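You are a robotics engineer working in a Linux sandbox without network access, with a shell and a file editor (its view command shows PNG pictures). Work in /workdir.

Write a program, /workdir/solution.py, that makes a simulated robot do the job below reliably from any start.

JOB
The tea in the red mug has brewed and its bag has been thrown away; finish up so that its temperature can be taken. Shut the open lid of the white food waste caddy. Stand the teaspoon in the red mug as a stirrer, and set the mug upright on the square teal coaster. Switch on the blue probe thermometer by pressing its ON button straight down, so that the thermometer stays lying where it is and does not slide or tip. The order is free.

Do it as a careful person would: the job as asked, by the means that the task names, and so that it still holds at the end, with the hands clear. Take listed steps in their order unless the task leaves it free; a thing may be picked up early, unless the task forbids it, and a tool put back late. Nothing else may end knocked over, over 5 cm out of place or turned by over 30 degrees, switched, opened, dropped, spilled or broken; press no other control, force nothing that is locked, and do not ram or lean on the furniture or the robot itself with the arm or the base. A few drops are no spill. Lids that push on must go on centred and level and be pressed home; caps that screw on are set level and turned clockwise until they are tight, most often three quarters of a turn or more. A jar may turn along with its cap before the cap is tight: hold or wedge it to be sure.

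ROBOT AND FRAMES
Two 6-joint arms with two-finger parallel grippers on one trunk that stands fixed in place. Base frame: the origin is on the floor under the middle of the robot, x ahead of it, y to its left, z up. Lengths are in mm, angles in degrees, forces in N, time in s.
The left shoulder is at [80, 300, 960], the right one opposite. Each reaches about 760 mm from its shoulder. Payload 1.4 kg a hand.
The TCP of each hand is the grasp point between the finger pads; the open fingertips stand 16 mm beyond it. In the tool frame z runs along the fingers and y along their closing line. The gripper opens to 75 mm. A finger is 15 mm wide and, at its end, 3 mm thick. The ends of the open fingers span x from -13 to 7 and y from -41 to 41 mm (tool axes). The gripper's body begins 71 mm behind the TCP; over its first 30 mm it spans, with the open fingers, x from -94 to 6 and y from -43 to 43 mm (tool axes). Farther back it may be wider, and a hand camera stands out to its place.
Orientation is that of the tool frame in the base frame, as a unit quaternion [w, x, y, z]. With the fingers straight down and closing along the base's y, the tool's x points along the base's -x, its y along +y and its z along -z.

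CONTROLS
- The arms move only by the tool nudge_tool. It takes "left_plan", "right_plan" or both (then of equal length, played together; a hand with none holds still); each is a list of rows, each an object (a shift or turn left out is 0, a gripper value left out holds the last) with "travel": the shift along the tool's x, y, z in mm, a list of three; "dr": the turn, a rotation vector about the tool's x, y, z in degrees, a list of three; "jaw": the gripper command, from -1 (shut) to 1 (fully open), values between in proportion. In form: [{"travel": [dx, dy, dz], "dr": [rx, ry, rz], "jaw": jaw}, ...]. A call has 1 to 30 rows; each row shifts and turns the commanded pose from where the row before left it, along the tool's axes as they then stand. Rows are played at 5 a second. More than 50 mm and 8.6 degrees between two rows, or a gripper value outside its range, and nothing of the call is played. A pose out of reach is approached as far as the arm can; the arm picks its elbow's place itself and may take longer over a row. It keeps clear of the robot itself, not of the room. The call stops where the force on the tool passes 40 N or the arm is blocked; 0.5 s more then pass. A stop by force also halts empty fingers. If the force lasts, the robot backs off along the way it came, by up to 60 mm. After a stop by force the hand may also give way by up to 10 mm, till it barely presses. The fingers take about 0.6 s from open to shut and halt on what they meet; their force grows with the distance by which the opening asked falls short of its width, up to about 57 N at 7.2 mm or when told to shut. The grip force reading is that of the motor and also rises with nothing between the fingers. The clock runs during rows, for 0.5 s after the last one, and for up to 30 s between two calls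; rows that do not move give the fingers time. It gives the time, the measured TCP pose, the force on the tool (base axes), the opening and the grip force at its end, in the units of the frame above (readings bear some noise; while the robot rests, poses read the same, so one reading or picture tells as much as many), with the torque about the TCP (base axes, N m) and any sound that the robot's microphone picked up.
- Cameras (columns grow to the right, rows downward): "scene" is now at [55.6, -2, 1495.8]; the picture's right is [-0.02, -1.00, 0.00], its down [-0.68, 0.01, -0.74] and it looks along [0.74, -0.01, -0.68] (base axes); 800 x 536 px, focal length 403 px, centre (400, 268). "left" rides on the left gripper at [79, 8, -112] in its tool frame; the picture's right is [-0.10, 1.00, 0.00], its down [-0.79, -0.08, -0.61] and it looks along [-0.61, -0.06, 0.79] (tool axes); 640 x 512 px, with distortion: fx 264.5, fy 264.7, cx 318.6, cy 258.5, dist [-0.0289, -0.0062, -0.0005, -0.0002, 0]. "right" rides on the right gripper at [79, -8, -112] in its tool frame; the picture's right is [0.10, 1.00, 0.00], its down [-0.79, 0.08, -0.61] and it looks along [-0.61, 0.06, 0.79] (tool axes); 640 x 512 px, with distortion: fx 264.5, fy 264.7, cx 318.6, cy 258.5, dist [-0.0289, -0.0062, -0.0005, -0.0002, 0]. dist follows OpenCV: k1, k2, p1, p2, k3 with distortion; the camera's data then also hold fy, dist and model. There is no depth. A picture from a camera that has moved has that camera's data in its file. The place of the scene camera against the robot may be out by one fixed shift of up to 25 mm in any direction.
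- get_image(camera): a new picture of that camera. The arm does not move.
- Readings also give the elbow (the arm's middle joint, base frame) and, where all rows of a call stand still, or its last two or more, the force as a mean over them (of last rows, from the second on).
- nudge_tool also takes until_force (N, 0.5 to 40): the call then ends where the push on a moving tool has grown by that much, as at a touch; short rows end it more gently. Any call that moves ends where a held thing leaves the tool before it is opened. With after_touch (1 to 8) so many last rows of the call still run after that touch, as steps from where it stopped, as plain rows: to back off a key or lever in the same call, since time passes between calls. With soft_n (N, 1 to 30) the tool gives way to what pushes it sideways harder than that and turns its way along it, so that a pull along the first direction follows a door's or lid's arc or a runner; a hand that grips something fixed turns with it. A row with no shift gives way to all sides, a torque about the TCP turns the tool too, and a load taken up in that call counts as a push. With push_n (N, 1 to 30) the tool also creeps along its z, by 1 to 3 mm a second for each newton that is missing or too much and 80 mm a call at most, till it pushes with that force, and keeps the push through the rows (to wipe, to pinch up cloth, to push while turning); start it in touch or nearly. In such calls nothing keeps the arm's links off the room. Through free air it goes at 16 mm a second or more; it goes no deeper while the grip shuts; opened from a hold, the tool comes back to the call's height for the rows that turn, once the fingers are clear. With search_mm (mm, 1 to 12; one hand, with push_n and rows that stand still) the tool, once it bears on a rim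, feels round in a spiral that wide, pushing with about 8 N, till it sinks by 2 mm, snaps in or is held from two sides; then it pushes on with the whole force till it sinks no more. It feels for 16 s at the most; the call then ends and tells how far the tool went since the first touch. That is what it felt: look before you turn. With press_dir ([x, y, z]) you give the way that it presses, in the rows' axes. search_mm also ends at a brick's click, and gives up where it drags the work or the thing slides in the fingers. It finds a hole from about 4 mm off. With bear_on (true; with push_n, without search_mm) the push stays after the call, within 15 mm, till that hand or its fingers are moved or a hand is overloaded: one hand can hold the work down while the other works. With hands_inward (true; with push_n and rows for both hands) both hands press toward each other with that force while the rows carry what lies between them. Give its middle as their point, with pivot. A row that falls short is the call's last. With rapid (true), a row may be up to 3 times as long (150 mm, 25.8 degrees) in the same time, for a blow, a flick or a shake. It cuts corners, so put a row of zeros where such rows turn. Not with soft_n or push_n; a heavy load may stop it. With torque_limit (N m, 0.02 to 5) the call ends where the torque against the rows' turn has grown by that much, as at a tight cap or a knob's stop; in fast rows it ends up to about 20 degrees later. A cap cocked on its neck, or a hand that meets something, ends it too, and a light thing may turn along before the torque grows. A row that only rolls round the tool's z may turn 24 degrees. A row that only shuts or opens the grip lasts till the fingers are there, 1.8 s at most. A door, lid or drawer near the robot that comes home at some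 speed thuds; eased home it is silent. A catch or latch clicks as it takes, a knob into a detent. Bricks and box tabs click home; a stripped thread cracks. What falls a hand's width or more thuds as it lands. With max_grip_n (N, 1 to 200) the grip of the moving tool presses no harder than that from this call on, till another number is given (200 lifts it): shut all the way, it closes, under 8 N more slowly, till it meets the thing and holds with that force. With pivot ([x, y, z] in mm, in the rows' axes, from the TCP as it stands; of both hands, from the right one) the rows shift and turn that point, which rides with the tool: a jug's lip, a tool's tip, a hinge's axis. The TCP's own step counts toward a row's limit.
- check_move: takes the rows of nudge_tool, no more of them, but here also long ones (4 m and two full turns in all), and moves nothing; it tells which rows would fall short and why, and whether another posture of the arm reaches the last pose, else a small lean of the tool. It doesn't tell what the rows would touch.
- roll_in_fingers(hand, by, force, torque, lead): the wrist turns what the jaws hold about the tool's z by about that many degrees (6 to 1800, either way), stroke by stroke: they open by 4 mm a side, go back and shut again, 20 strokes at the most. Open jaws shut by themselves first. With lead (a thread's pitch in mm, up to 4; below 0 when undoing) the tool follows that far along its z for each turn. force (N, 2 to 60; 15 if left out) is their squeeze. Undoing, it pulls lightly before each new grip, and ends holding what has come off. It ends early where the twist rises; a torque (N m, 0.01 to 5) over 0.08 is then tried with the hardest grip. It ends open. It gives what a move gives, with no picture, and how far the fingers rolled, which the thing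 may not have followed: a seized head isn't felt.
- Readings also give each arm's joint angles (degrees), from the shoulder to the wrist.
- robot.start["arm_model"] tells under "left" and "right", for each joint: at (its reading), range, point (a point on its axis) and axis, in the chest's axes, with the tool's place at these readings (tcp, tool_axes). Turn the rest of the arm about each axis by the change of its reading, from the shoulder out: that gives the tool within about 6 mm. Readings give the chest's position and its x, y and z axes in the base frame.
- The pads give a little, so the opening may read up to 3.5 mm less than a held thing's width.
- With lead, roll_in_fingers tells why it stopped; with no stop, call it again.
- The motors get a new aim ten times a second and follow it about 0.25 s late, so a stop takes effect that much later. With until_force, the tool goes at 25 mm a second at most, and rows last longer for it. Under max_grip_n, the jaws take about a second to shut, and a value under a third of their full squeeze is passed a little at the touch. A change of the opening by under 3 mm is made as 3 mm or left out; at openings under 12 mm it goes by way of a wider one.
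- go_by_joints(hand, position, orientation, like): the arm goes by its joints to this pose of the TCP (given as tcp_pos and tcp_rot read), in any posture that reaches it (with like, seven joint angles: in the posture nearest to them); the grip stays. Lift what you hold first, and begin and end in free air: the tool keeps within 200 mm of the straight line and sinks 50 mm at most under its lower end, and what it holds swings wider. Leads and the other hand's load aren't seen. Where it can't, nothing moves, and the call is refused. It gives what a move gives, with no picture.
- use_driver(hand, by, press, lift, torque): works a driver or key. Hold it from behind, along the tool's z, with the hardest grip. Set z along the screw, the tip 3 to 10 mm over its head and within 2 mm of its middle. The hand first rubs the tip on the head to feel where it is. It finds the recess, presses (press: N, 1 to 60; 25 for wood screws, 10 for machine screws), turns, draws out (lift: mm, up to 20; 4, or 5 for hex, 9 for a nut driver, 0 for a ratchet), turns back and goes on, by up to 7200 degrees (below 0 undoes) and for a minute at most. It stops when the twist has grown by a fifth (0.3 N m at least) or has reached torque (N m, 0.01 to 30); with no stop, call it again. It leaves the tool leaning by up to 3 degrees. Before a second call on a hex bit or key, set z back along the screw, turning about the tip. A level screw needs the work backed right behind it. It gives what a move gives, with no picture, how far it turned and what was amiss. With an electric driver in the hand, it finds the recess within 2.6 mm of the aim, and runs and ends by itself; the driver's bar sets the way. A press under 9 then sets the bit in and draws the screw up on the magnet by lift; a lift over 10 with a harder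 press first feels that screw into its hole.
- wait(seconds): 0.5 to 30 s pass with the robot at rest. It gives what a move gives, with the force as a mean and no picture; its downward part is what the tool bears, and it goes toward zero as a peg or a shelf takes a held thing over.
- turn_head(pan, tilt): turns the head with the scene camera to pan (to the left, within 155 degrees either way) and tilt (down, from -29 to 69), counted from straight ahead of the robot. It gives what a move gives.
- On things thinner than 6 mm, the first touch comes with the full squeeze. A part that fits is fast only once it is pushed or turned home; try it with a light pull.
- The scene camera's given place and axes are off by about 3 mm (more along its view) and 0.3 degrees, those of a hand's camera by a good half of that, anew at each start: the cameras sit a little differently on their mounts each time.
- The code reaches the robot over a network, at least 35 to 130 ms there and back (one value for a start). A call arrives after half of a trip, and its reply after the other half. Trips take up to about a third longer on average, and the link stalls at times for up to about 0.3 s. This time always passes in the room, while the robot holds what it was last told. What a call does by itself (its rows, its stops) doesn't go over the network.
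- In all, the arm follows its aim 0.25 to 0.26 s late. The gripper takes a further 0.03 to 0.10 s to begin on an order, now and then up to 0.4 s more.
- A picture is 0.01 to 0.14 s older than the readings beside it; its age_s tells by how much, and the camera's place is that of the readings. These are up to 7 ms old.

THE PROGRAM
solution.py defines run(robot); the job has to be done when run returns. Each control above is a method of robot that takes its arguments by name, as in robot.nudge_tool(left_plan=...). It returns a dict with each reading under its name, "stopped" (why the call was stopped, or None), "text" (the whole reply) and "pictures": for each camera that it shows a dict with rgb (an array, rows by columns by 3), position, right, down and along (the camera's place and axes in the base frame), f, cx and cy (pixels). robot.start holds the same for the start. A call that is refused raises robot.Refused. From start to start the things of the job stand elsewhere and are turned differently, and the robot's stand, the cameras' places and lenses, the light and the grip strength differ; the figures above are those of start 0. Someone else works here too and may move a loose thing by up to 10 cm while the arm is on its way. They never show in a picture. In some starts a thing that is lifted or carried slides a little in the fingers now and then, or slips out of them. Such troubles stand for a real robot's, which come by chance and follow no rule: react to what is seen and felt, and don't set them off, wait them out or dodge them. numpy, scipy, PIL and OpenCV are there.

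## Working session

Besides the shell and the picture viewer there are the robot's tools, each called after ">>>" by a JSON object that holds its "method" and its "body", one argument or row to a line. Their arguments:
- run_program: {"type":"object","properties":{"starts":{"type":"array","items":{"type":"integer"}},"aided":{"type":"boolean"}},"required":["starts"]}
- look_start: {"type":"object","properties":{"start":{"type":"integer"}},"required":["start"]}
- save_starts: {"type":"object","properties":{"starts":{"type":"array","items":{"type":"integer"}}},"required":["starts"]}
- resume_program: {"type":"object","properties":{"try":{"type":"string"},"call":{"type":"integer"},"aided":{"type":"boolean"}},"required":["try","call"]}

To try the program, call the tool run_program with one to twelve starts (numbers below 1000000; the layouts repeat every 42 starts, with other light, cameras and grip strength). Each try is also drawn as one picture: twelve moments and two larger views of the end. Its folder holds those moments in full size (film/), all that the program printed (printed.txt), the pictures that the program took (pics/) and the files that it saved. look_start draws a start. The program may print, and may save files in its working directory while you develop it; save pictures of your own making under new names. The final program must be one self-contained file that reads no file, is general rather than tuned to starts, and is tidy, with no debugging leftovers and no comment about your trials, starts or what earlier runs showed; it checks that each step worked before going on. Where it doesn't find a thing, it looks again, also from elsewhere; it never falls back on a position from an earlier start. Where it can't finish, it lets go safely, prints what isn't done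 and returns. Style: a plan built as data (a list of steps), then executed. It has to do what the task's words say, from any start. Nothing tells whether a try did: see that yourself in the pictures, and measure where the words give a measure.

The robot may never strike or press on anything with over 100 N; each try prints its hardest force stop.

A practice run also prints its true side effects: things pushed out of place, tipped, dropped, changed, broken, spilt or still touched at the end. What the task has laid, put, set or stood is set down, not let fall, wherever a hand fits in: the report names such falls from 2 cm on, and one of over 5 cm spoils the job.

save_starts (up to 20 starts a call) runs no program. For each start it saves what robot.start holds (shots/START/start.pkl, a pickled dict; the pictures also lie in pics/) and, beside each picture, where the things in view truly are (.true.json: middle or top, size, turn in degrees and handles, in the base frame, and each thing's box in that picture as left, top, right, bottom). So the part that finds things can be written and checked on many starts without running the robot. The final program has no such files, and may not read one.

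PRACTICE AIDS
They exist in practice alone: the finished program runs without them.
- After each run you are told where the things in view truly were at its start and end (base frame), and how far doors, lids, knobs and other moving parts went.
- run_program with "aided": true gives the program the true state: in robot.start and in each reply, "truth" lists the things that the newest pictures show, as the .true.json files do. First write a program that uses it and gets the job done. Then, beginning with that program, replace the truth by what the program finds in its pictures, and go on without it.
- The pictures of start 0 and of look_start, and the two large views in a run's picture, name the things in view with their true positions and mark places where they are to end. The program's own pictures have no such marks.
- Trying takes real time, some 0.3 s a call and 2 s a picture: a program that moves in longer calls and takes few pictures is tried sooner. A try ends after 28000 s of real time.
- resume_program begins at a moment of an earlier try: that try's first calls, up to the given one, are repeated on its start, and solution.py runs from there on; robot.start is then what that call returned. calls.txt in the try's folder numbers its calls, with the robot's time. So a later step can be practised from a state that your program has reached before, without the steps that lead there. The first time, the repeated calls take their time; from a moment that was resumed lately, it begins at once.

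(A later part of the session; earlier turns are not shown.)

```bash
cd /workdir && cat src/30_hand.py && cat dev/exp_common.py && cat tabl.py
```

```text
# ---------------------------------------------------------------- moving a hand

STIFFNESS = np.array([80.0, 80.0, 80.0, 10.0, 10.0, 10.0])
FRICTION = np.array([0.2, 0.5, 0.37, 0.3, 0.3, 0.28])


def box_corners(low, high):
    return np.stack(grid(*zip(low, high)), axis=1).astype(float)


def gripper_parts(opening):
    """Convex pieces of the gripper, as corner points in the tool's axes."""
    half = opening / 2
    finger = np.array([[7, 0, 16], [-13, 0, 16], [7, 4, 16], [-13, 4, 16], [7, 0, -30], [7, 12, -30],
                       [-8, 0, -71], [-8, 28, -71], [-80, 0, -71], [-80, 28, -71]], float) + [0, half, 0]
    reach = max(48, half + 28)
    return [finger, finger * [1, -1, 1], box_corners([-94, -reach, -90], [-2, reach, -68]),
            box_corners([-80, -45, -200], [-8, 45, -90])]


class Hand:
    """One arm. Its poses are the read ones, turned by the wrist's measured zero errors."""

    def __init__(self, robot, side):
        self.robot, self.side = robot, side
        self.reply = robot.start
        self.linkage = Linkage(robot.start["arm_model"][side], np.array(robot.start["chest position"]))
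        self.sign = 1 if side == "left" else -1
        self.errors, self.offset = np.zeros(6), np.zeros(3)
        self.aim = self.here()
        self.force = np.zeros(3)

    def reading(self, name):
        return self.reply[f"{self.side}_{name}"]

    @property
    def opening(self):
        return self.reading("grip_width")

    def read_pose(self):
        w, x, y, z = self.reading("tcp_rot")
        return np.array(self.reading("tcp_pos")), Rotation.from_quat([x, y, z, w]).as_matrix()

    def here(self):
        return self.linkage.angles(*self.read_pose())

    def pose(self, angles=None):
        """The tool's true place and axes, now or at the given joint angles."""
        pos, rot, _ = self.linkage.pose((self.here() if angles is None else angles) + self.errors)
        return pos - self.offset, rot

    def angles(self, pos, rot):
        return self.linkage.angles(pos + self.offset, rot) - self.errors

    def calibrate(self, sightings):
        """Fits the zero errors to pairs of joint angles and the tool's axes seen there."""
        angles, seen = (np.array(part) for part in zip(*sightings))
        joints, spread = [0, 3, 4, 5], np.array([0.7, 2.0, 2.0, 5.0])

        def misses(x):
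            rot = self.linkage.pose(angles + np.bincount(joints, x, 6))[1]
            return np.r_[to_vector(rot @ inverse(seen)).ravel(), 0.2 * x / spread]

        fit = least_squares(misses, np.zeros(4), loss="soft_l1", f_scale=0.3)
        self.errors = np.bincount(joints, fit.x, 6)
        # The read place is about right in the middle of the workspace.
        middle = self.linkage.angles(np.array([480, 200 * self.sign, 950]), aimed(-15 * self.sign, 20))
        self.offset = self.linkage.pose(middle + self.errors)[0] - self.linkage.pose(middle)[0]
        return np.median(np.abs(fit.fun[:-4]))

    def look(self):
        """A picture from this hand's camera, with its pose corrected and the gripper masked."""
        view = View(self.robot.get_image(camera=self.side)["pictures"][self.side])
        (read_pos, read_rot), (pos, rot) = self.read_pose(), self.pose()
        view.position = pos + rot @ read_rot.T @ (view.position - read_pos)
        view.axes = rot @ read_rot.T @ view.axes
        for part in gripper_parts(self.opening):
            view.hide(pos + part @ rot.T, margin=4)
        return view

    def give(self, angles, force):
        """How far the soft joints' aim must lead them for the tool to exert a force."""
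        return np.degrees(apply(self.linkage.levers(angles), force) / STIFFNESS)

    def play(self, aims, **options):
        """Sends joint aims as rows, and tells whether all of them ran."""
        limits = self.linkage.limits
        aims = np.clip(aims, limits[:, 0] + 0.5, limits[:, 1] - 0.5)
        pos, rot, _ = self.linkage.pose(np.vstack([self.aim, aims]))
        rows = []
        for i in range(len(aims)):
            shift, twist, axes = pos[i + 1] - pos[i], to_vector(rot[i].T @ rot[i + 1]), rot[i]
            count = int(max(norm(shift) / 48, norm(twist) / 8.4)) + 1
            for _ in range(count):
                rows.append({"travel": (axes.T @ shift / count).tolist(), "dr": (twist / count).tolist()})
                axes = axes @ from_vector(twist / count)
        self.aim = aims[-1]
        return self.send(rows, **options)

    def send(self, rows, **options):
        for i in range(0, len(rows), 30):
            self.reply = self.robot.nudge_tool(**{f"{self.side}_plan": rows[i:i + 30]}, **options)
            if self.reply["stopped"]:
                self.aim = self.here() + self.give(self.here(), self.force)
                return False
        return True

    def follow(self, path, force=None, eager=1.0):
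        """Goes through joint angles, a row each, leading the joints by their friction and load."""
        start = last = self.here()
        force = self.force if force is None else force
        lead = self.aim - start - self.give(start, self.force)
        drag = np.clip(lead, -FRICTION, FRICTION)
        rest, aims = lead - drag, []
        for i, angles in enumerate(path):
            step = angles - last
            drag = drag + eager * (np.clip(drag + 4 * step, -FRICTION, FRICTION) - drag)
            now = self.force + (force - self.force) * (i + 1) / len(path)
            aims.append(angles + self.give(angles, now) + drag + rest)
            last = angles
        self.force = force
        return self.play(np.array(aims))

    def go(self, pos, rot=None, step=25.0):
        """Goes straight to a pose."""
        start = self.pose()
        return self.follow(self.angles(*straight(start, (pos, start[1] if rot is None else rot), step)))

    def settle(self, pos, rot, within=1.2, tries=5):
        """Takes out what the soft joints left between the tool and a pose."""
        for _ in range(tries):
            at, axes = self.pose()
            if norm(pos - at) < within and norm(to_vector(rot @ axes.T)) < within:
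                break
            self.follow([self.here() + 0.8 * (self.angles(pos, rot) - self.here())], eager=0.6)
        return norm(pos - self.pose()[0])

    def exert(self, force, rows=2):
        """Changes the force that the tool is to exert where it stands."""
        here = self.here()
        change = self.give(here, force - self.force)
        self.force = force
        return self.play(self.aim + np.outer(np.arange(1, rows + 1) / rows, change))

    def set_jaws(self, opening, rows=2, **options):
        self.send([{"jaw": opening / 37.5 - 1}] * rows, **options)
        return self.opening


def straight(start, end, step):
    """Places and axes along a straight move that starts and ends gently; step is a row's mean."""
    shift, twist = end[0] - start[0], to_vector(end[1] @ start[1].T)
    count = int(max(norm(shift) / step, norm(twist) / min(5.5, 0.4 * step))) + 1
    part = np.arange(1, count + 1)[:, None] / count
    part = 0.4 * part + 0.6 * part ** 2 * (3 - 2 * part)
    return start[0] + part * shift, from_vector(part * twist) @ start[1]

import pickle
np.set_printoptions(precision=1,suppress=True,linewidth=160)
def st(h,tag=''):
    p,R=h.pose(); snd=[(k,v) for k,v in h.reply.items() if 'sound' in k or 'hear' in k]
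    print(tag,h.reply['t'],p,'F',h.reading('ft_force'),'w',h.opening,h.reading('finger_force'),'bias',h.aim-h.here(),h.reply['stopped'] or '',snd or '')
def truth(robot,cam='scene'):
    return {t['name']:t for t in robot.get_image(camera=cam)['truth']}
def jgo(h,pos,rot):
    a0=h.here(); a1=h.angles(pos,rot)
    n=int(max(np.abs(a1-a0).max()/5,norm(pos-h.pose()[0])/30))+1
    h.follow([a0+(a1-a0)*(i+1)/n for i in range(n)])
def calib(h):
    s=1 if h.side=='left' else -1; S=[]
    h.go(np.array([300,s*300,1030.]),aimed(0,15))
    for hd,pi,ro in [(-s*15,45,0),(-s*25,55,s*45),(-s*5,35,-s*45)]:
        h.go(np.array([400,s*270,1080.]),aimed(hd,pi,ro)); v=h.look(); w,n=room_turn(v); S.append((h.here(),from_vector(w)@h.pose()[1]))
    r=h.calibrate(S); print('calib',h.errors,r)
import json,glob,sys,pickle
ss=sorted(int(p.split('/')[1]) for p in glob.glob('shots/*'))
for s in ss:
    t=json.load(open(f'shots/{s}/pics/000_scene.true.json'))['things']
    d=pickle.load(open(f'shots/{s}/start.pkl','rb'))
    T={x['name']:x for x in t}
    o=f'{s:3d} '
    for n in ['food waste caddy','mug','teaspoon','coaster','probe thermometer']:
        if n in T:
            x=T[n]; o+=f"{n[:3]} {x['centre'][0]:.0f},{x['centre'][1]:.0f},{x['yaw']:.0f} {[int(v) for v in x['size']]}|"
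        else: o+=f'{n[:3]} none|'
    l=T.get('caddy lid')
    if l: o+=f" lid {l['now']} {l['shut_open']} z{T['mug']['foot_top_z'][0]}"
    print(o)
```

```bash
cd /workdir && python3 tabl.py && cat dev/e3.py dev/e4.py dev/e5.py dev/e6.py && cat shots/0/pics/000_scene.true.json
```

```text
  0 foo 660,200,-90 [186, 134, 215]|mug 643,-1,-178 [117, 78, 92]|tea 402,82,111 [134, 28, 9]|coa 537,-219,155 [95, 95, 6]|pro 427,-207,81 [215, 32, 16]| lid 75.0 [0.0, 75.0] z900.0
  1 foo 660,300,-90 [186, 134, 215]|mug 607,-5,71 [117, 78, 92]|tea 466,67,143 [134, 28, 9]|coa 643,-228,-83 [95, 95, 6]|pro 432,-161,-126 [215, 32, 16]| lid 75.0 [0.0, 75.0] z900.0
  2 foo 710,150,-90 [186, 134, 215]|mug 534,-42,46 [117, 78, 92]|tea 526,79,162 [134, 28, 9]|coa 723,-271,-129 [95, 95, 6]|pro 483,-273,-104 [215, 32, 16]| lid 75.0 [0.0, 75.0] z900.0
  3 foo 660,250,-90 [186, 134, 215]|mug 661,-84,162 [117, 78, 92]|tea 488,111,-42 [134, 28, 9]|coa 650,-289,14 [95, 95, 6]|pro 476,-250,-66 [215, 32, 16]| lid 75.0 [0.0, 75.0] z900.0
  4 foo 660,200,-90 [186, 134, 215]|mug 684,20,161 [117, 78, 92]|tea 433,-21,-150 [134, 28, 9]|coa 636,-284,78 [95, 95, 6]|pro 481,-314,-68 [215, 32, 16]| lid 75.0 [0.0, 75.0] z900.0
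  5 foo 660,200,-90 [186, 134, 215]|mug 634,-41,-167 [117, 78, 92]|tea 432,138,-22 [134, 28, 9]|coa 605,-207,-110 [95, 95, 6]|pro 451,-225,86 [215, 32, 16]| lid 75.0 [0.0, 75.0] z900.0
  6 foo 660,200,-90 [186, 134, 215]|mug 706,-37,-15 [117, 78, 92]|tea 423,69,121 [134, 28, 9]|coa 540,-173,172 [95, 95, 6]|pro 450,-198,-94 [215, 32, 16]| lid 75.0 [0.0, 75.0] z900.0
  7 foo 710,250,-90 [186, 134, 215]|mug 710,94,-176 [117, 78, 92]|tea 453,20,120 [134, 28, 9]|coa 699,-172,59 [95, 95, 6]|pro 541,-139,-88 [215, 32, 16]| lid 75.0 [0.0, 75.0] z900.0
  8 foo 660,100,-90 [186, 134, 215]|mug 539,-226,-34 [117, 78, 92]|tea 451,28,99 [134, 28, 9]|coa 687,-209,7 [95, 95, 6]|pro 402,-378,-97 [215, 32, 16]| lid 75.0 [0.0, 75.0] z900.0
  9 foo 660,150,-90 [186, 134, 215]|mug 649,-180,-106 [117, 78, 92]|tea 514,-95,-172 [134, 28, 9]|coa 628,-397,149 [95, 95, 6]|pro 428,-323,-116 [215, 32, 16]| lid 75.0 [0.0, 75.0] z900.0
 10 foo 660,200,-90 [186, 134, 215]|mug 571,-114,3 [117, 78, 92]|tea 553,51,16 [134, 28, 9]|coa 667,-311,49 [95, 95, 6]|pro 436,-297,-55 [215, 32, 16]| lid 75.0 [0.0, 75.0] z900.0
 11 foo none|mug 584,-193,-1 [117, 78, 92]|tea 426,-104,89 [134, 28, 9]|coa 723,-272,-97 [95, 95, 6]|pro 486,-436,-123 [215, 32, 16]| lid 75.0 [0.0, 75.0] z900.0
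 12 foo 660,150,-90 [186, 134, 215]|mug 690,-90,47 [117, 78, 92]|tea 488,-56,63 [134, 28, 9]|coa 687,-337,-23 [95, 95, 6]|pro 464,-350,-82 [215, 32, 16]| lid 75.0 [0.0, 75.0] z900.0
 13 foo 660,150,-90 [186, 134, 215]|mug 558,-50,105 [117, 78, 92]|tea 457,74,-90 [134, 28, 9]|coa 578,-246,-26 [95, 95, 6]|pro 431,-341,-104 [215, 32, 16]| lid 75.0 [0.0, 75.0] z900.0
 14 foo 660,200,-90 [186, 134, 215]|mug 657,-22,113 [117, 78, 92]|tea 429,122,110 [134, 28, 9]|coa 670,-298,73 [95, 95, 6]|pro 497,-205,119 [215, 32, 16]| lid 75.0 [0.0, 75.0] z900.0
 15 foo 660,200,-90 [186, 134, 215]|mug 608,47,-173 [117, 78, 92]|tea 473,30,92 [134, 28, 9]|coa 576,-181,135 [95, 95, 6]|pro 419,-195,-102 [215, 32, 16]| lid 75.0 [0.0, 75.0] z900.0
 16 foo 660,250,-90 [186, 134, 215]|mug 629,30,-94 [117, 78, 92]|tea 511,32,62 [134, 28, 9]|coa 626,-307,119 [95, 95, 6]|pro 459,-205,-113 [215, 32, 16]| lid 75.0 [0.0, 75.0] z900.0
 17 foo 660,300,-90 [186, 134, 215]|mug 523,117,117 [117, 78, 92]|tea 391,89,-90 [134, 28, 9]|coa 696,-163,-83 [95, 95, 6]|pro 477,-119,-178 [215, 32, 16]| lid 75.0 [0.0, 75.0] z900.0
 18 foo 660,200,-90 [186, 134, 215]|mug 616,-34,-180 [117, 78, 92]|tea 484,45,-47 [134, 28, 9]|coa 638,-213,90 [95, 95, 6]|pro 498,-250,-69 [215, 32, 16]| lid 75.0 [0.0, 75.0] z900.0
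 19 foo 710,250,-90 [186, 134, 215]|mug 758,44,-58 [117, 78, 92]|tea 605,71,160 [134, 28, 9]|coa 701,-297,96 [95, 95, 6]|pro 507,-223,-90 [215, 32, 16]| lid 75.0 [0.0, 75.0] z900.0
 20 foo 660,250,-90 [186, 134, 215]|mug 559,33,-28 [117, 78, 92]|tea 403,17,117 [134, 28, 9]|coa 674,-124,-42 [95, 95, 6]|pro 451,-179,166 [215, 32, 16]| lid 75.0 [0.0, 75.0] z900.0
 21 foo 660,200,-90 [186, 134, 215]|mug 644,-60,8 [117, 78, 92]|tea 493,74,-17 [134, 28, 9]|coa 617,-244,-155 [95, 95, 6]|pro 476,-228,-75 [215, 32, 16]| lid 75.0 [0.0, 75.0] z900.0
 22 foo 710,350,-90 [186, 134, 215]|mug 728,167,93 [117, 78, 92]|tea 600,119,-168 [134, 28, 9]|coa 743,-64,-55 [95, 95, 6]|pro 491,-40,48 [215, 32, 16]| lid 75.0 [0.0, 75.0] z900.0
 23 foo 660,250,-90 [186, 134, 215]|mug 595,15,93 [117, 78, 92]|tea 452,-11,150 [134, 28, 9]|coa 663,-300,-157 [95, 95, 6]|pro 476,-173,45 [215, 32, 16]| lid 75.0 [0.0, 75.0] z900.0
 24 foo 660,200,-90 [186, 134, 215]|mug 523,-18,-152 [117, 78, 92]|tea 403,-83,77 [134, 28, 9]|coa 617,-234,-150 [95, 95, 6]|pro 427,-311,-104 [215, 32, 16]| lid 75.0 [0.0, 75.0] z900.0
 25 foo 660,200,-90 [186, 134, 215]|mug 657,-38,-44 [117, 78, 92]|tea 419,27,-99 [134, 28, 9]|coa 691,-319,29 [95, 95, 6]|pro 500,-197,158 [215, 32, 16]| lid 75.0 [0.0, 75.0] z900.0
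 26 foo 660,150,-90 [186, 134, 215]|mug 559,-85,66 [117, 78, 92]|tea 431,3,89 [134, 28, 9]|coa 716,-281,-63 [95, 95, 6]|pro 510,-334,-107 [215, 32, 16]| lid 75.0 [0.0, 75.0] z900.0
 27 foo 660,250,-90 [186, 134, 215]|mug 610,47,-89 [117, 78, 92]|tea 498,143,-1 [134, 28, 9]|coa 594,-135,86 [95, 95, 6]|pro 442,-164,-96 [215, 32, 16]| lid 75.0 [0.0, 75.0] z900.0
 28 foo 660,200,-90 [186, 134, 215]|mug 640,18,-125 [117, 78, 92]|tea 490,139,110 [134, 28, 9]|coa 639,-176,-55 [95, 95, 6]|pro 472,-319,-72 [215, 32, 16]| lid 75.0 [0.0, 75.0] z900.0
 29 foo 710,200,-90 [186, 134, 215]|mug 724,-114,-46 [117, 78, 92]|tea 549,175,29 [134, 28, 9]|coa 695,-267,-124 [95, 95, 6]|pro 472,-185,-92 [215, 32, 16]| lid 75.0 [0.0, 75.0] z900.0
 30 foo 660,300,-90 [186, 134, 215]|mug 592,-53,45 [117, 78, 92]|tea 436,8,29 [134, 28, 9]|coa 695,-242,9 [95, 95, 6]|pro 472,-177,-13 [215, 32, 16]| lid 75.0 [0.0, 75.0] z900.0
 31 foo 660,200,-90 [186, 134, 215]|mug 662,27,-12 [117, 78, 92]|tea 509,60,-52 [134, 28, 9]|coa 696,-293,-112 [95, 95, 6]|pro 495,-196,72 [215, 32, 16]| lid 75.0 [0.0, 75.0] z900.0
def mugs(robot,cam='right'):
    m=truth(robot,cam).get('mug'); return (m['centre'],m['yaw'],m['tilt'],m['foot_top_z']) if m else None
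def run(robot):
    h=Hand(robot,'right'); calib(h)
    T={t['name']:t for t in robot.start['truth']}
    mug=T['mug']; c=np.array(mug['centre'])-19.5*along(mug['yaw']); c[2]=992
    d=c-h.linkage.base; hd=bearing(d)-3.3; D=norm(d[:2]); print('D',D)
    pitch=70 if D>670 else 52; R=aimed(hd,pitch); tipc=np.array([7,0,16.])
    g=c+along(hd-90)*35-UP*(18 if D>670 else 27)+along(hd)*(17 if D>670 else 12)-R@tipc
    h.set_jaws(30); jgo(h,g+UP*45-along(hd)*60,R); h.go(g+UP*36,R); print(h.pose()[0]-g,h.settle(g+UP*36,R))
    h.go(g,R,step=6); print(h.pose()[0]-g,h.settle(g,R)); st(h,'at grasp')
    h.set_jaws(0,rows=4); st(h,'shut'); print(mugs(robot))
    g,R=h.pose(); print('give/N',h.give(h.here(),UP)*10)
    for i in range(8):
        h.exert(h.force+UP*1.0); st(h,'lift'); print('   ',to_vector(h.pose()[1]@R.T),mugs(robot))
        if h.pose()[0][2]>g[2]+8: break
    print(h.settle(g+UP*20,R)); st(h,'up'); print(mugs(robot))
    h.reply=robot.wait(seconds=15); st(h,'waited'); print(mugs(robot))
    h.go(g+UP*20+along(hd-90)*100,turn(2,-8)@R,step=12); st(h,'side'); print(mugs(robot))
    h.go(g+UP*20,R,step=12); st(h,'back'); print(mugs(robot))
    h.go(g,R,step=4); st(h,'down'); h.exert(UP*0,rows=5); st(h,'unloaded'); print(mugs(robot))
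    h.set_jaws(30); st(h,'open'); h.go(g+UP*45,R,step=8); print(mugs(robot))
    r=robot.nudge_tool(right_plan=[{'travel':[0,0,45]}]*4); print([ (k,v) for k,v in r.items() if k not in robot.start and k!='truth'],r['stopped'])
def mugs(robot,cam='right'):
    m=truth(robot,cam).get('mug'); return (m['centre'],m['yaw'],m['tilt'],m['foot_top_z']) if m else None
def run(robot):
    h=Hand(robot,'right'); calib(h); log=[]
    T={t['name']:t for t in robot.start['truth']}
    mug=T['mug']; c=np.array(mug['centre'])-19.5*along(mug['yaw']); c[2]=900; hd=mug['yaw']+180
    for p,R in [(c+UP*95-along(hd)*130+along(hd-90)*60,aimed(hd+20,50)),(c+UP*90-along(hd)*70+along(hd-90)*130,aimed(hd+45,55))]:
        jgo(h,p,R); log.append(h.look())
    R=aimed(hd,58); g=c+UP*66-along(hd)*65
    h.set_jaws(36); jgo(h,g-R[:,2]*55,R); h.settle(g-R[:,2]*55,R); log.append(h.look())
    h.go(g,R,step=6); print(h.pose()[0]-g,h.settle(g,R)); st(h,'at grasp')
    h.set_jaws(0,rows=4); st(h,'shut'); print(mugs(robot))
    g,R=h.pose(); h.exert(UP*4.8,rows=5); st(h,'loaded'); print(mugs(robot))
    h.go(g+UP*20,R,step=5); st(h,'up'); print(h.settle(g+UP*20,R)); st(h,'up'); print(mugs(robot))
    h.reply=robot.wait(seconds=15); st(h,'waited'); print(mugs(robot))
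    h.go(g+UP*20+along(hd-90)*100,turn(2,-8)@R,step=12); st(h,'side'); print(mugs(robot))
    h.go(g+UP*20,R,step=12); st(h,'back'); print(mugs(robot))
    h.go(g,R,step=4); st(h,'down'); h.exert(UP*0,rows=5); st(h,'unloaded'); print(mugs(robot))
    h.set_jaws(30); st(h,'open'); h.go(g-R[:,2]*55,R,step=8); print(mugs(robot))
    jgo(h,np.array([380,-300,1060.]),aimed(0,30))
    h=Hand(robot,'left'); calib(h); sp=T['teaspoon']; c=np.array(sp['centre']); y=sp['yaw']
    h.set_jaws(75)
    for p,R in [(c+UP*55+along(y)*-60,aimed(y+180,20)),(c+UP*30+along(y+90)*50,aimed(y+90,20)),(c+UP*30+along(y-90)*50,aimed(y-90,20)),(c+UP*70+along(y+90)*-80,aimed(y+90,60)),(c+UP*70+along(y-90)*-80,aimed(y-90,60)),(c+UP*55+along(y)*60,aimed(y,20))]:
        if h.linkage.slack(h.angles(p,R))>2: jgo(h,p+UP*0,R); log.append(h.look())
    pickle.dump(([v.__dict__ for v in log],T),open('log.pkl','wb'))
def sps(robot,cam='scene'):
    m=truth(robot,cam).get('teaspoon'); return (m['centre'],m['yaw'],m['tilt'],m['foot_top_z']) if m else None
def run(robot):
    T={t['name']:t for t in robot.start['truth']}; log=[]
    cy=T['food waste caddy']['centre']; cy=np.array([cy[0],cy[1],0])
    h=Hand(robot,'right'); calib(h)
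    for p,R in [(cy+[-110,-330,1170],aimed(60,55)),(cy+[-150,-260,1230],aimed(50,60))]:
        print(h.linkage.slack(h.angles(p,R))); jgo(h,p,R); log.append(h.look())
    jgo(h,np.array([330,-350,1060.]),aimed(-10,30))
    h=Hand(robot,'left'); calib(h); sp=T['teaspoon']; c=np.array(sp['centre']); y=sp['yaw']; c[2]=900
    for al in (0,-10,-20,-28):
        R=aimed(y+180,-al); low=np.array([[7,0,14],[2,0,16],[-5,0,15]])@R.T; low=low[np.argmin(low[:,2])]
        g=c-along(y)*46-low
        if h.linkage.slack(h.angles(g+UP*25,R))>3: break
    print('alpha',al)
    h.set_jaws(26); jgo(h,g+UP*70,aimed(y+180,20-al)); h.go(g+UP*20,R); h.settle(g+UP*20,R); h.look()
    h.go(g+UP*5,R,step=4); h.settle(g+UP*5,R); st(h,'over')
    h.go(g-UP*3,R,step=3); st(h,'down'); h.exert(-UP*2); st(h,'press'); h.exert(-UP*3); st(h,'press'); print(g); h.look()
    h.set_jaws(0,rows=4); st(h,'shut'); print(sps(robot,'left'))
    h.exert(UP*0); h.go(g+UP*30,R,step=6); st(h,'up'); print(sps(robot,'left'))
    S=R.T@along(y); tipT=R.T@(c+along(y)*67+UP*7-g); print(S,tipT)
    mug=T['mug']; m=np.array(mug['centre'])-19.5*along(mug['yaw']); m[2]=907
    hd=bearing(m-h.linkage.base); R2=aimed(hd,90-al-14); P=lambda z:m-along(hd)*12+UP*z-R2@tipT
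    jgo(h,g+UP*110,aimed(y+180,30-al)); jgo(h,P(120)-along(hd)*60,R2); st(h,'turned'); h.go(P(105),R2); h.settle(P(105),R2); h.look(); print(sps(robot))
    for z in (40,5,-3,-10): h.go(P(z),R2,step=8); h.settle(P(z),R2,tries=1); st(h,z); print(P(z),sps(robot))
    h.look(); h.set_jaws(26); print(sps(robot)); h.go(P(35)-along(hd)*50,R2,step=10); print(sps(robot,'left'))
    jgo(h,np.array([380,300,1060.]),aimed(0,40)); print(sps(robot))
    pickle.dump(([v.__dict__ for v in log],T),open('log.pkl','wb'))
def lid(robot,cam='left'):
    T=truth(robot,cam); l=T.get('caddy lid'); c=T.get('food waste caddy'); return (l and (l['now'],l['pivot']), c and (c['centre'],c['yaw'],c['tilt']))
def run(robot):
    T={t['name']:t for t in robot.start['truth']}
    piv=np.array(T['caddy lid']['pivot']); h=Hand(robot,'left'); calib(h); h.set_jaws(0)
    corner=np.array([-17,0,122.]); hd=bearing(piv-h.linkage.base); touch=np.array([9,0,6.])
    def P(b,pitch,lift=0):
        R=aimed(hd,pitch); return piv+turn(1,-b)@corner+UP*lift-R@touch,R
    for p0 in range(70,110,2):
        if h.linkage.slack(h.angles(*P(0,p0,14)))>3: break
    print('pitch',p0)
    p,R=P(0,p0,14); jgo(h,p-along(hd)*170,R); h.look(); h.go(p-along(hd)*60,R); h.settle(p-along(hd)*60,R); h.look(); h.go(p,R,step=10); print(h.settle(p,R)); h.look()
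    h.go(*P(0,p0,0),step=4); st(h,'touch'); h.exert(-UP*3); st(h,'press'); print(P(0,p0)[0],lid(robot))
    for b in range(8,80,8):
        q=P(b,p0-b*.3); h.go(*q,step=6); st(h,b); print(q[0],lid(robot))
    h.exert(UP*0); p,R=h.pose(); h.go(p-along(hd)*30+UP*10,R); h.go(p-along(hd)*30+UP*80,R); print(lid(robot,'scene'))
    for p0 in range(30,110,2):
        R=aimed(hd,p0); g=piv+[-62,0,52]-R@[7,0,14]
        if h.linkage.slack(h.angles(g+UP*25,R))>3: break
    print('pitch',p0,g)
    h.go(g+UP*25,R); h.settle(g+UP*25,R); h.go(g-UP*3,R,step=5); st(h,'top')
    for f in (2,4,6,9,12): h.exert(-UP*f); st(h,f); print(lid(robot))
    h.exert(UP*0,rows=4); h.go(g+UP*30,R); jgo(h,np.array([380,300,1100.]),aimed(0,40)); print(lid(robot,'scene'))
{"time_s": 0.0, "things": [{"name": "caddy lid", "centre": [708.0, 200.0, 1155.0], "handles": [[665.0, 200.0, 1226.0]], "moves": "turns", "axis": [0.0, 1.0, 0.0], "pivot": [690.0, 200.0, 1118.0], "now": 75.0, "shut_open": [0.0, 75.0], "box": [206, 121, 329, 199]}, {"name": "teaspoon", "centre": [402.0, 82.0, 905.0], "size": [134.0, 28.0, 9.0], "yaw": 111.0, "tilt": 0, "foot_top_z": [900.0, 909.0], "box": [297, 374, 377, 407]}, {"name": "mug", "centre": [643.0, -1.0, 946.0], "size": [117.0, 78.0, 92.0], "yaw": -178.0, "tilt": 0, "foot_top_z": [900.0, 992.0], "handles": [[592.0, -2.0, 952.0]], "box": [367, 234, 408, 295]}, {"name": "coaster", "centre": [537.0, -219.0, 903.0], "size": [95.0, 95.0, 6.0], "yaw": 155.0, "tilt": 0, "foot_top_z": [900.0, 906.0], "box": [472, 299, 533, 350]}, {"name": "probe thermometer", "centre": [427.0, -207.0, 908.0], "size": [215.0, 32.0, 16.0], "yaw": 81.0, "tilt": 0, "foot_top_z": [900.0, 916.0], "box": [446, 363, 546, 386]}, {"name": "cleaning cloth", "centre": [521.0, 515.0, 906.0], "corners": [[592.0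, 626.0, 906.0], [493.0, 642.0, 904.0], [458.0, 406.0, 904.0], [556.0, 388.0, 904.0]], "top_z": 908.0, "own_corners": [[493.0, 642.0, 904.0], [458.0, 406.0, 904.0], [461.0, 405.0, 906.0], [495.0, 639.0, 906.0]], "lies_open": 0.56, "box": [53, 307, 86, 324]}, {"name": "food waste caddy", "centre": [660.0, 200.0, 1008.0], "size": [186.0, 134.0, 215.0], "yaw": -90.0, "tilt": 0, "foot_top_z": [900.0, 1115.0], "box": [211, 185, 331, 300]}, {"name": "dishwasher door", "centre": [430.0, 450.0, 520.0], "handles": [[364.0, 440.0, 810.0]], "moves": "turns", "axis": [0.0, -1.0, 0.0], "pivot": [415.0, 450.0, 190.0], "now": -0.0, "shut_open": [0.0, 88.0], "box": [0, 419, 339, 532]}, {"name": "end cupboard door", "centre": [409.0, -137.0, 511.0], "handles": [[364.0, 105.0, 680.0]], "moves": "turns", "axis": [0.0, 0.0, 1.0], "pivot": [402.0, -431.0, 163.0], "now": 0.0, "shut_open": [0.0, 105.0], "box": [304, 414, 609, 528]}]}
```

View /workdir/start0/pics/000_scene.png

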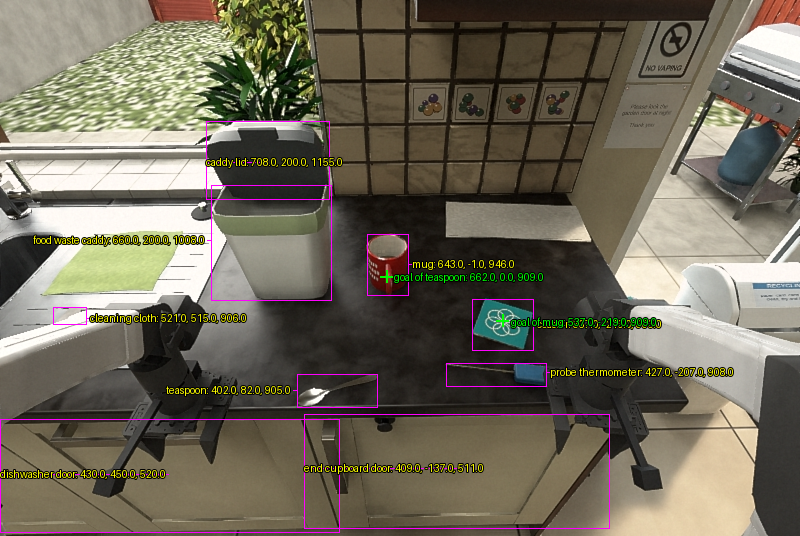

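```bash
cd /workdir && cat dev/mont.py && ls runs/010_start0/pics runs/009_start2/pics runs/008_start5/pics && python3 dev/mont.py /tmp/m1.png 3 660 shots/{1,2,7,9,11,17,19,22,30}/pics/000_scene.png
```

```text
import sys,cv2,numpy as np
# usage: mont.py out cols width files...
out,cols,w=sys.argv[1],int(sys.argv[2]),int(sys.argv[3])
ims=[]
for f in sys.argv[4:]:
    im=cv2.imread(f); h=int(w*0.8); s=min(w/im.shape[1],h/im.shape[0])
    im=cv2.resize(im,None,fx=s,fy=s,interpolation=cv2.INTER_AREA if s<1 else cv2.INTER_CUBIC)
    c=np.zeros((h,w,3),np.uint8); c[:im.shape[0],:im.shape[1]]=im[:h,:w]
    cv2.putText(c,f.split('/')[-1][:-4],(4,14),0,.45,(0,255,255)); ims.append(c)
while len(ims)%cols: ims.append(ims[0]*0)
cv2.imwrite(out,np.vstack([np.hstack(ims[i:i+cols]) for i in range(0,len(ims),cols)]))
runs/008_start5/pics:
000_left.json
000_left.png
000_right.json
000_right.png
000_scene.json
000_scene.png
003_right.json
003_right.png
006_right.json
006_right.png
008_right.json
008_right.png
011_right.json
011_right.png
013_right.json
013_right.png
021_right.json
021_right.png
027_right.json
027_right.png
029_right.json
029_right.png
035_right.json
035_right.png
038_right.json
038_right.png
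040_right.json
040_right.png
042_right.json
042_right.png
046_right.json
046_right.png
050_right.json
050_right.png
055_left.json
055_left.png
057_left.json
057_left.png
060_left.json
060_left.png
063_left.json
063_left.png
067_left.json
067_left.png
070_left.json
070_left.png

runs/009_start2/pics:
000_left.json
000_left.png
000_right.json
000_right.png
000_scene.json
000_scene.png
003_right.json
003_right.png
006_right.json
006_right.png
008_right.json
008_right.png
011_right.json
011_right.png
013_right.json
013_right.png
018_left.json
018_left.png
021_left.json
021_left.png
023_left.json
023_left.png
028_left.json
028_left.png
040_left.json
040_left.png
042_left.json
042_left.png
046_left.json
046_left.png
052_left.json
052_left.png
053_scene.json
053_scene.png
055_scene.json
055_scene.png
058_scene.json
058_scene.png
061_scene.json
061_scene.png
064_scene.json
064_scene.png
065_left.json
065_left.png
067_scene.json
067_scene.png
069_left.json
069_left.png
072_scene.json
072_scene.png

runs/010_start0/pics:
000_left.json
000_left.png
000_right.json
000_right.png
000_scene.json
000_scene.png
003_left.json
003_left.png
006_left.json
006_left.png
008_left.json
008_left.png
012_left.json
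012_left.png
020_left.json
020_left.png
025_left.json
025_left.png
028_left.json
028_left.png
030_left.json
030_left.png
033_left.json
033_left.png
035_left.json
035_left.png
037_left.json
037_left.png
039_left.json
039_left.png
041_left.json
041_left.png
044_left.json
044_left.png
046_left.json
046_left.png
048_left.json
048_left.png
053_scene.json
053_scene.png
060_left.json
060_left.png
062_left.json
062_left.png
064_left.json
064_left.png
066_left.json
066_left.png
068_left.json
068_left.png
074_scene.json
074_scene.png
```

View /tmp/m1.png

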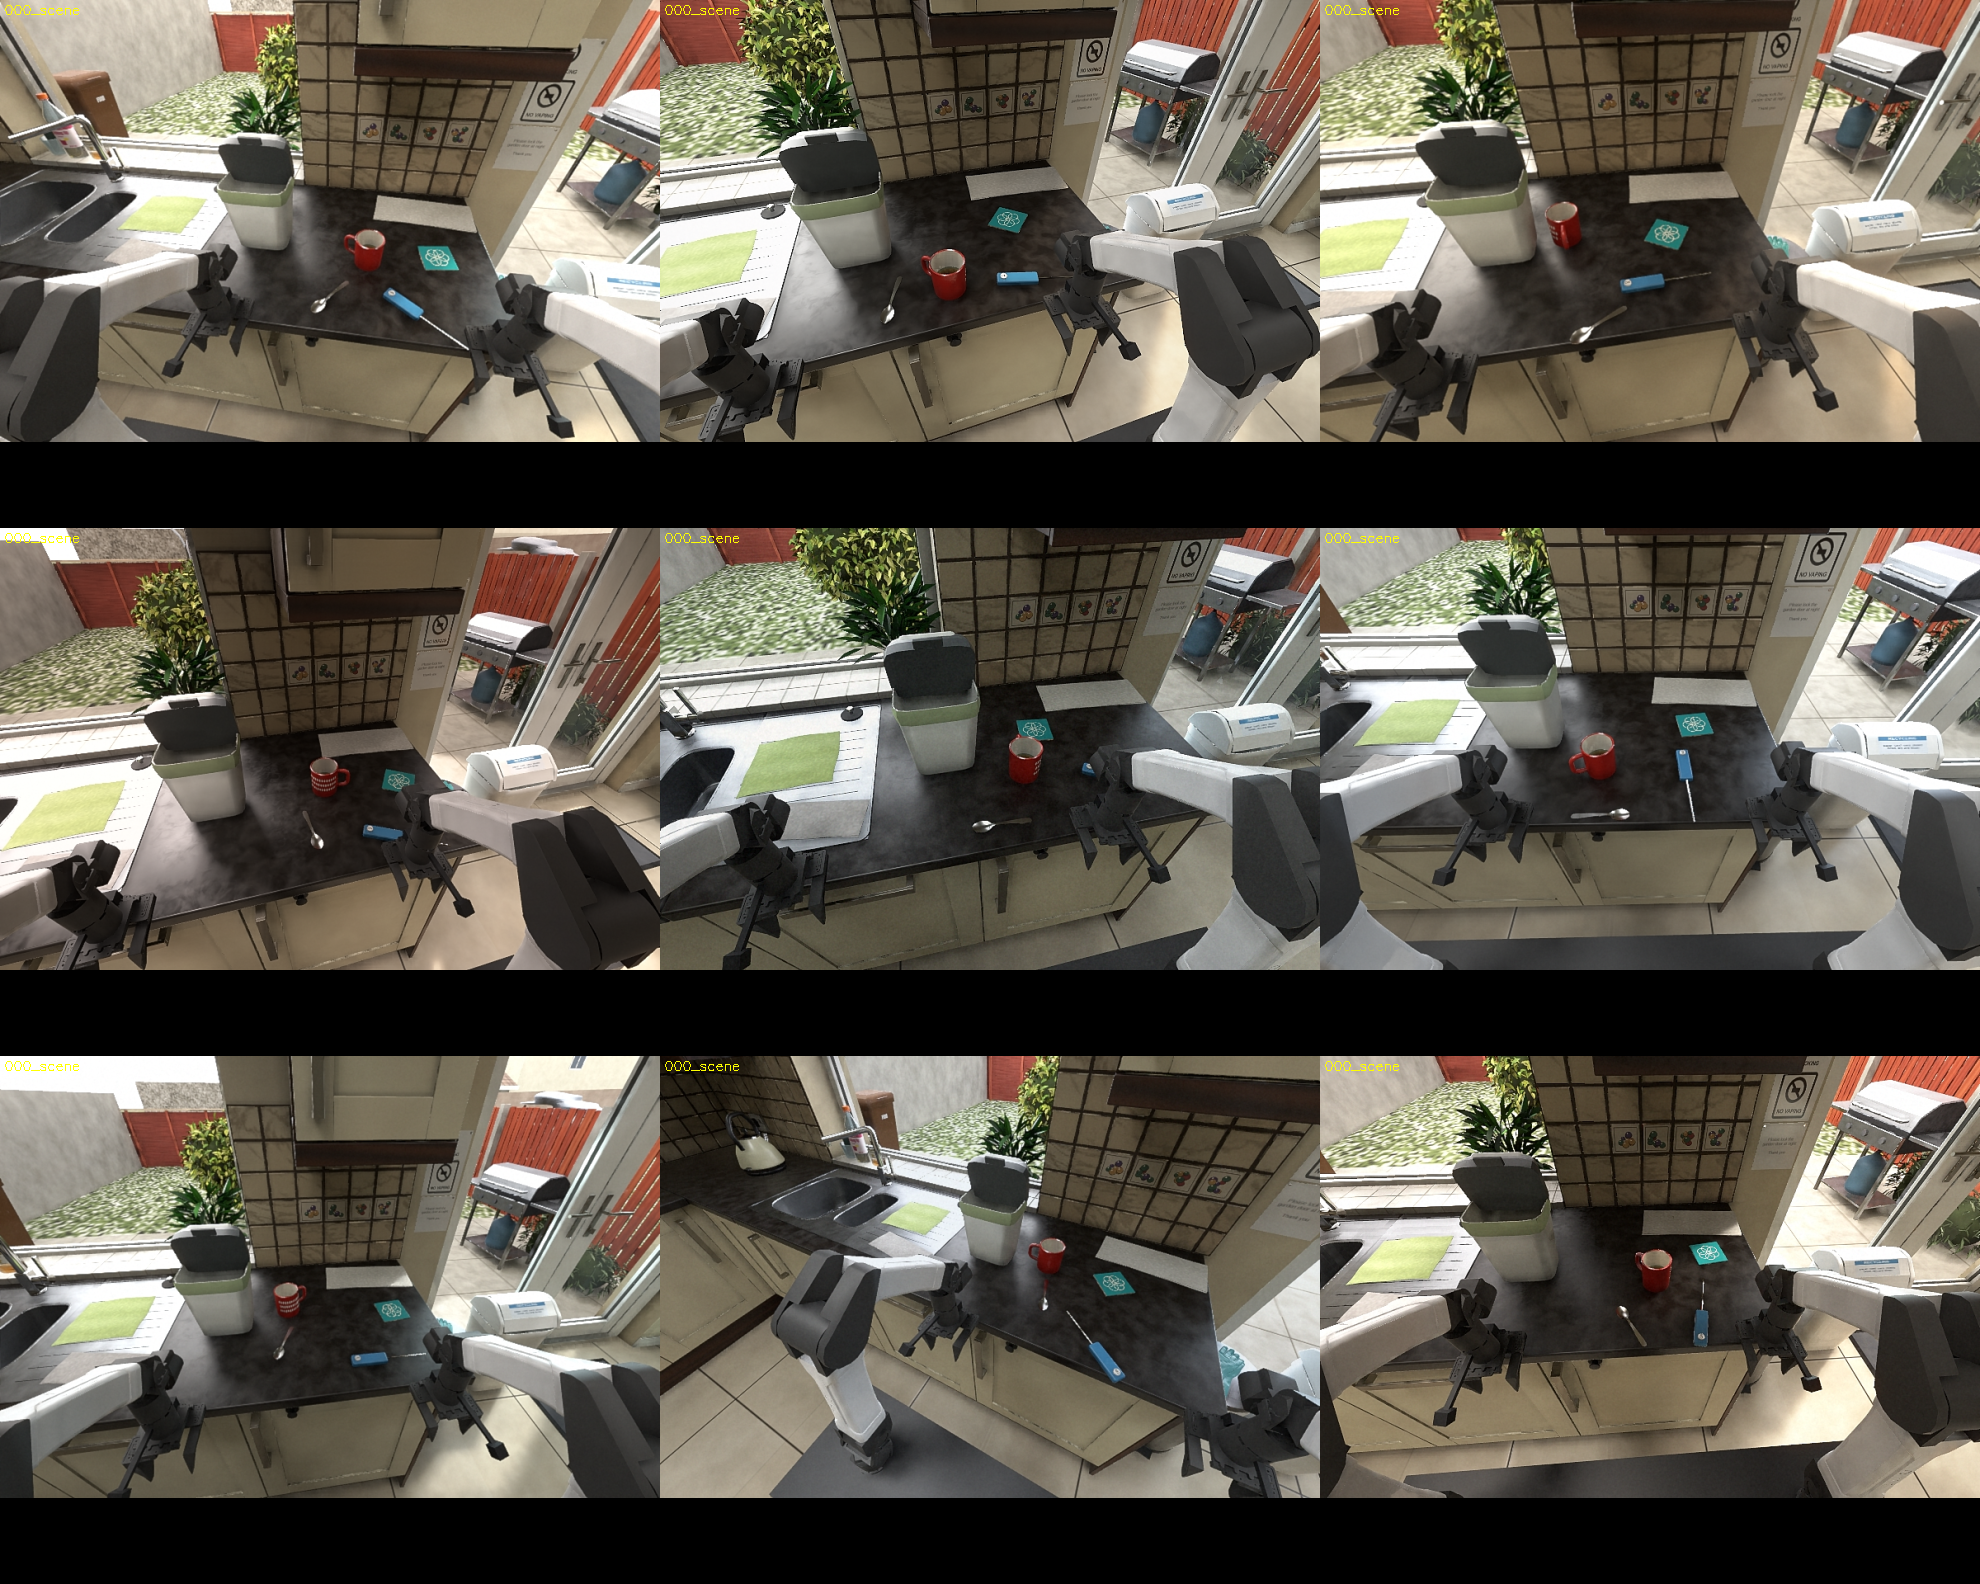

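```bash
cd /workdir && python3 dev/mont.py /tmp/m2.png 4 480 runs/008_start5/pics/{003,006,011,013,021,029}_right.png runs/008_start5/pics/{063,067,070}_left.png runs/009_start2/pics/{028,040,046}_left.png runs/010_start0/pics/{012,020,025,060}_left.png
```

```text
(no output)
```

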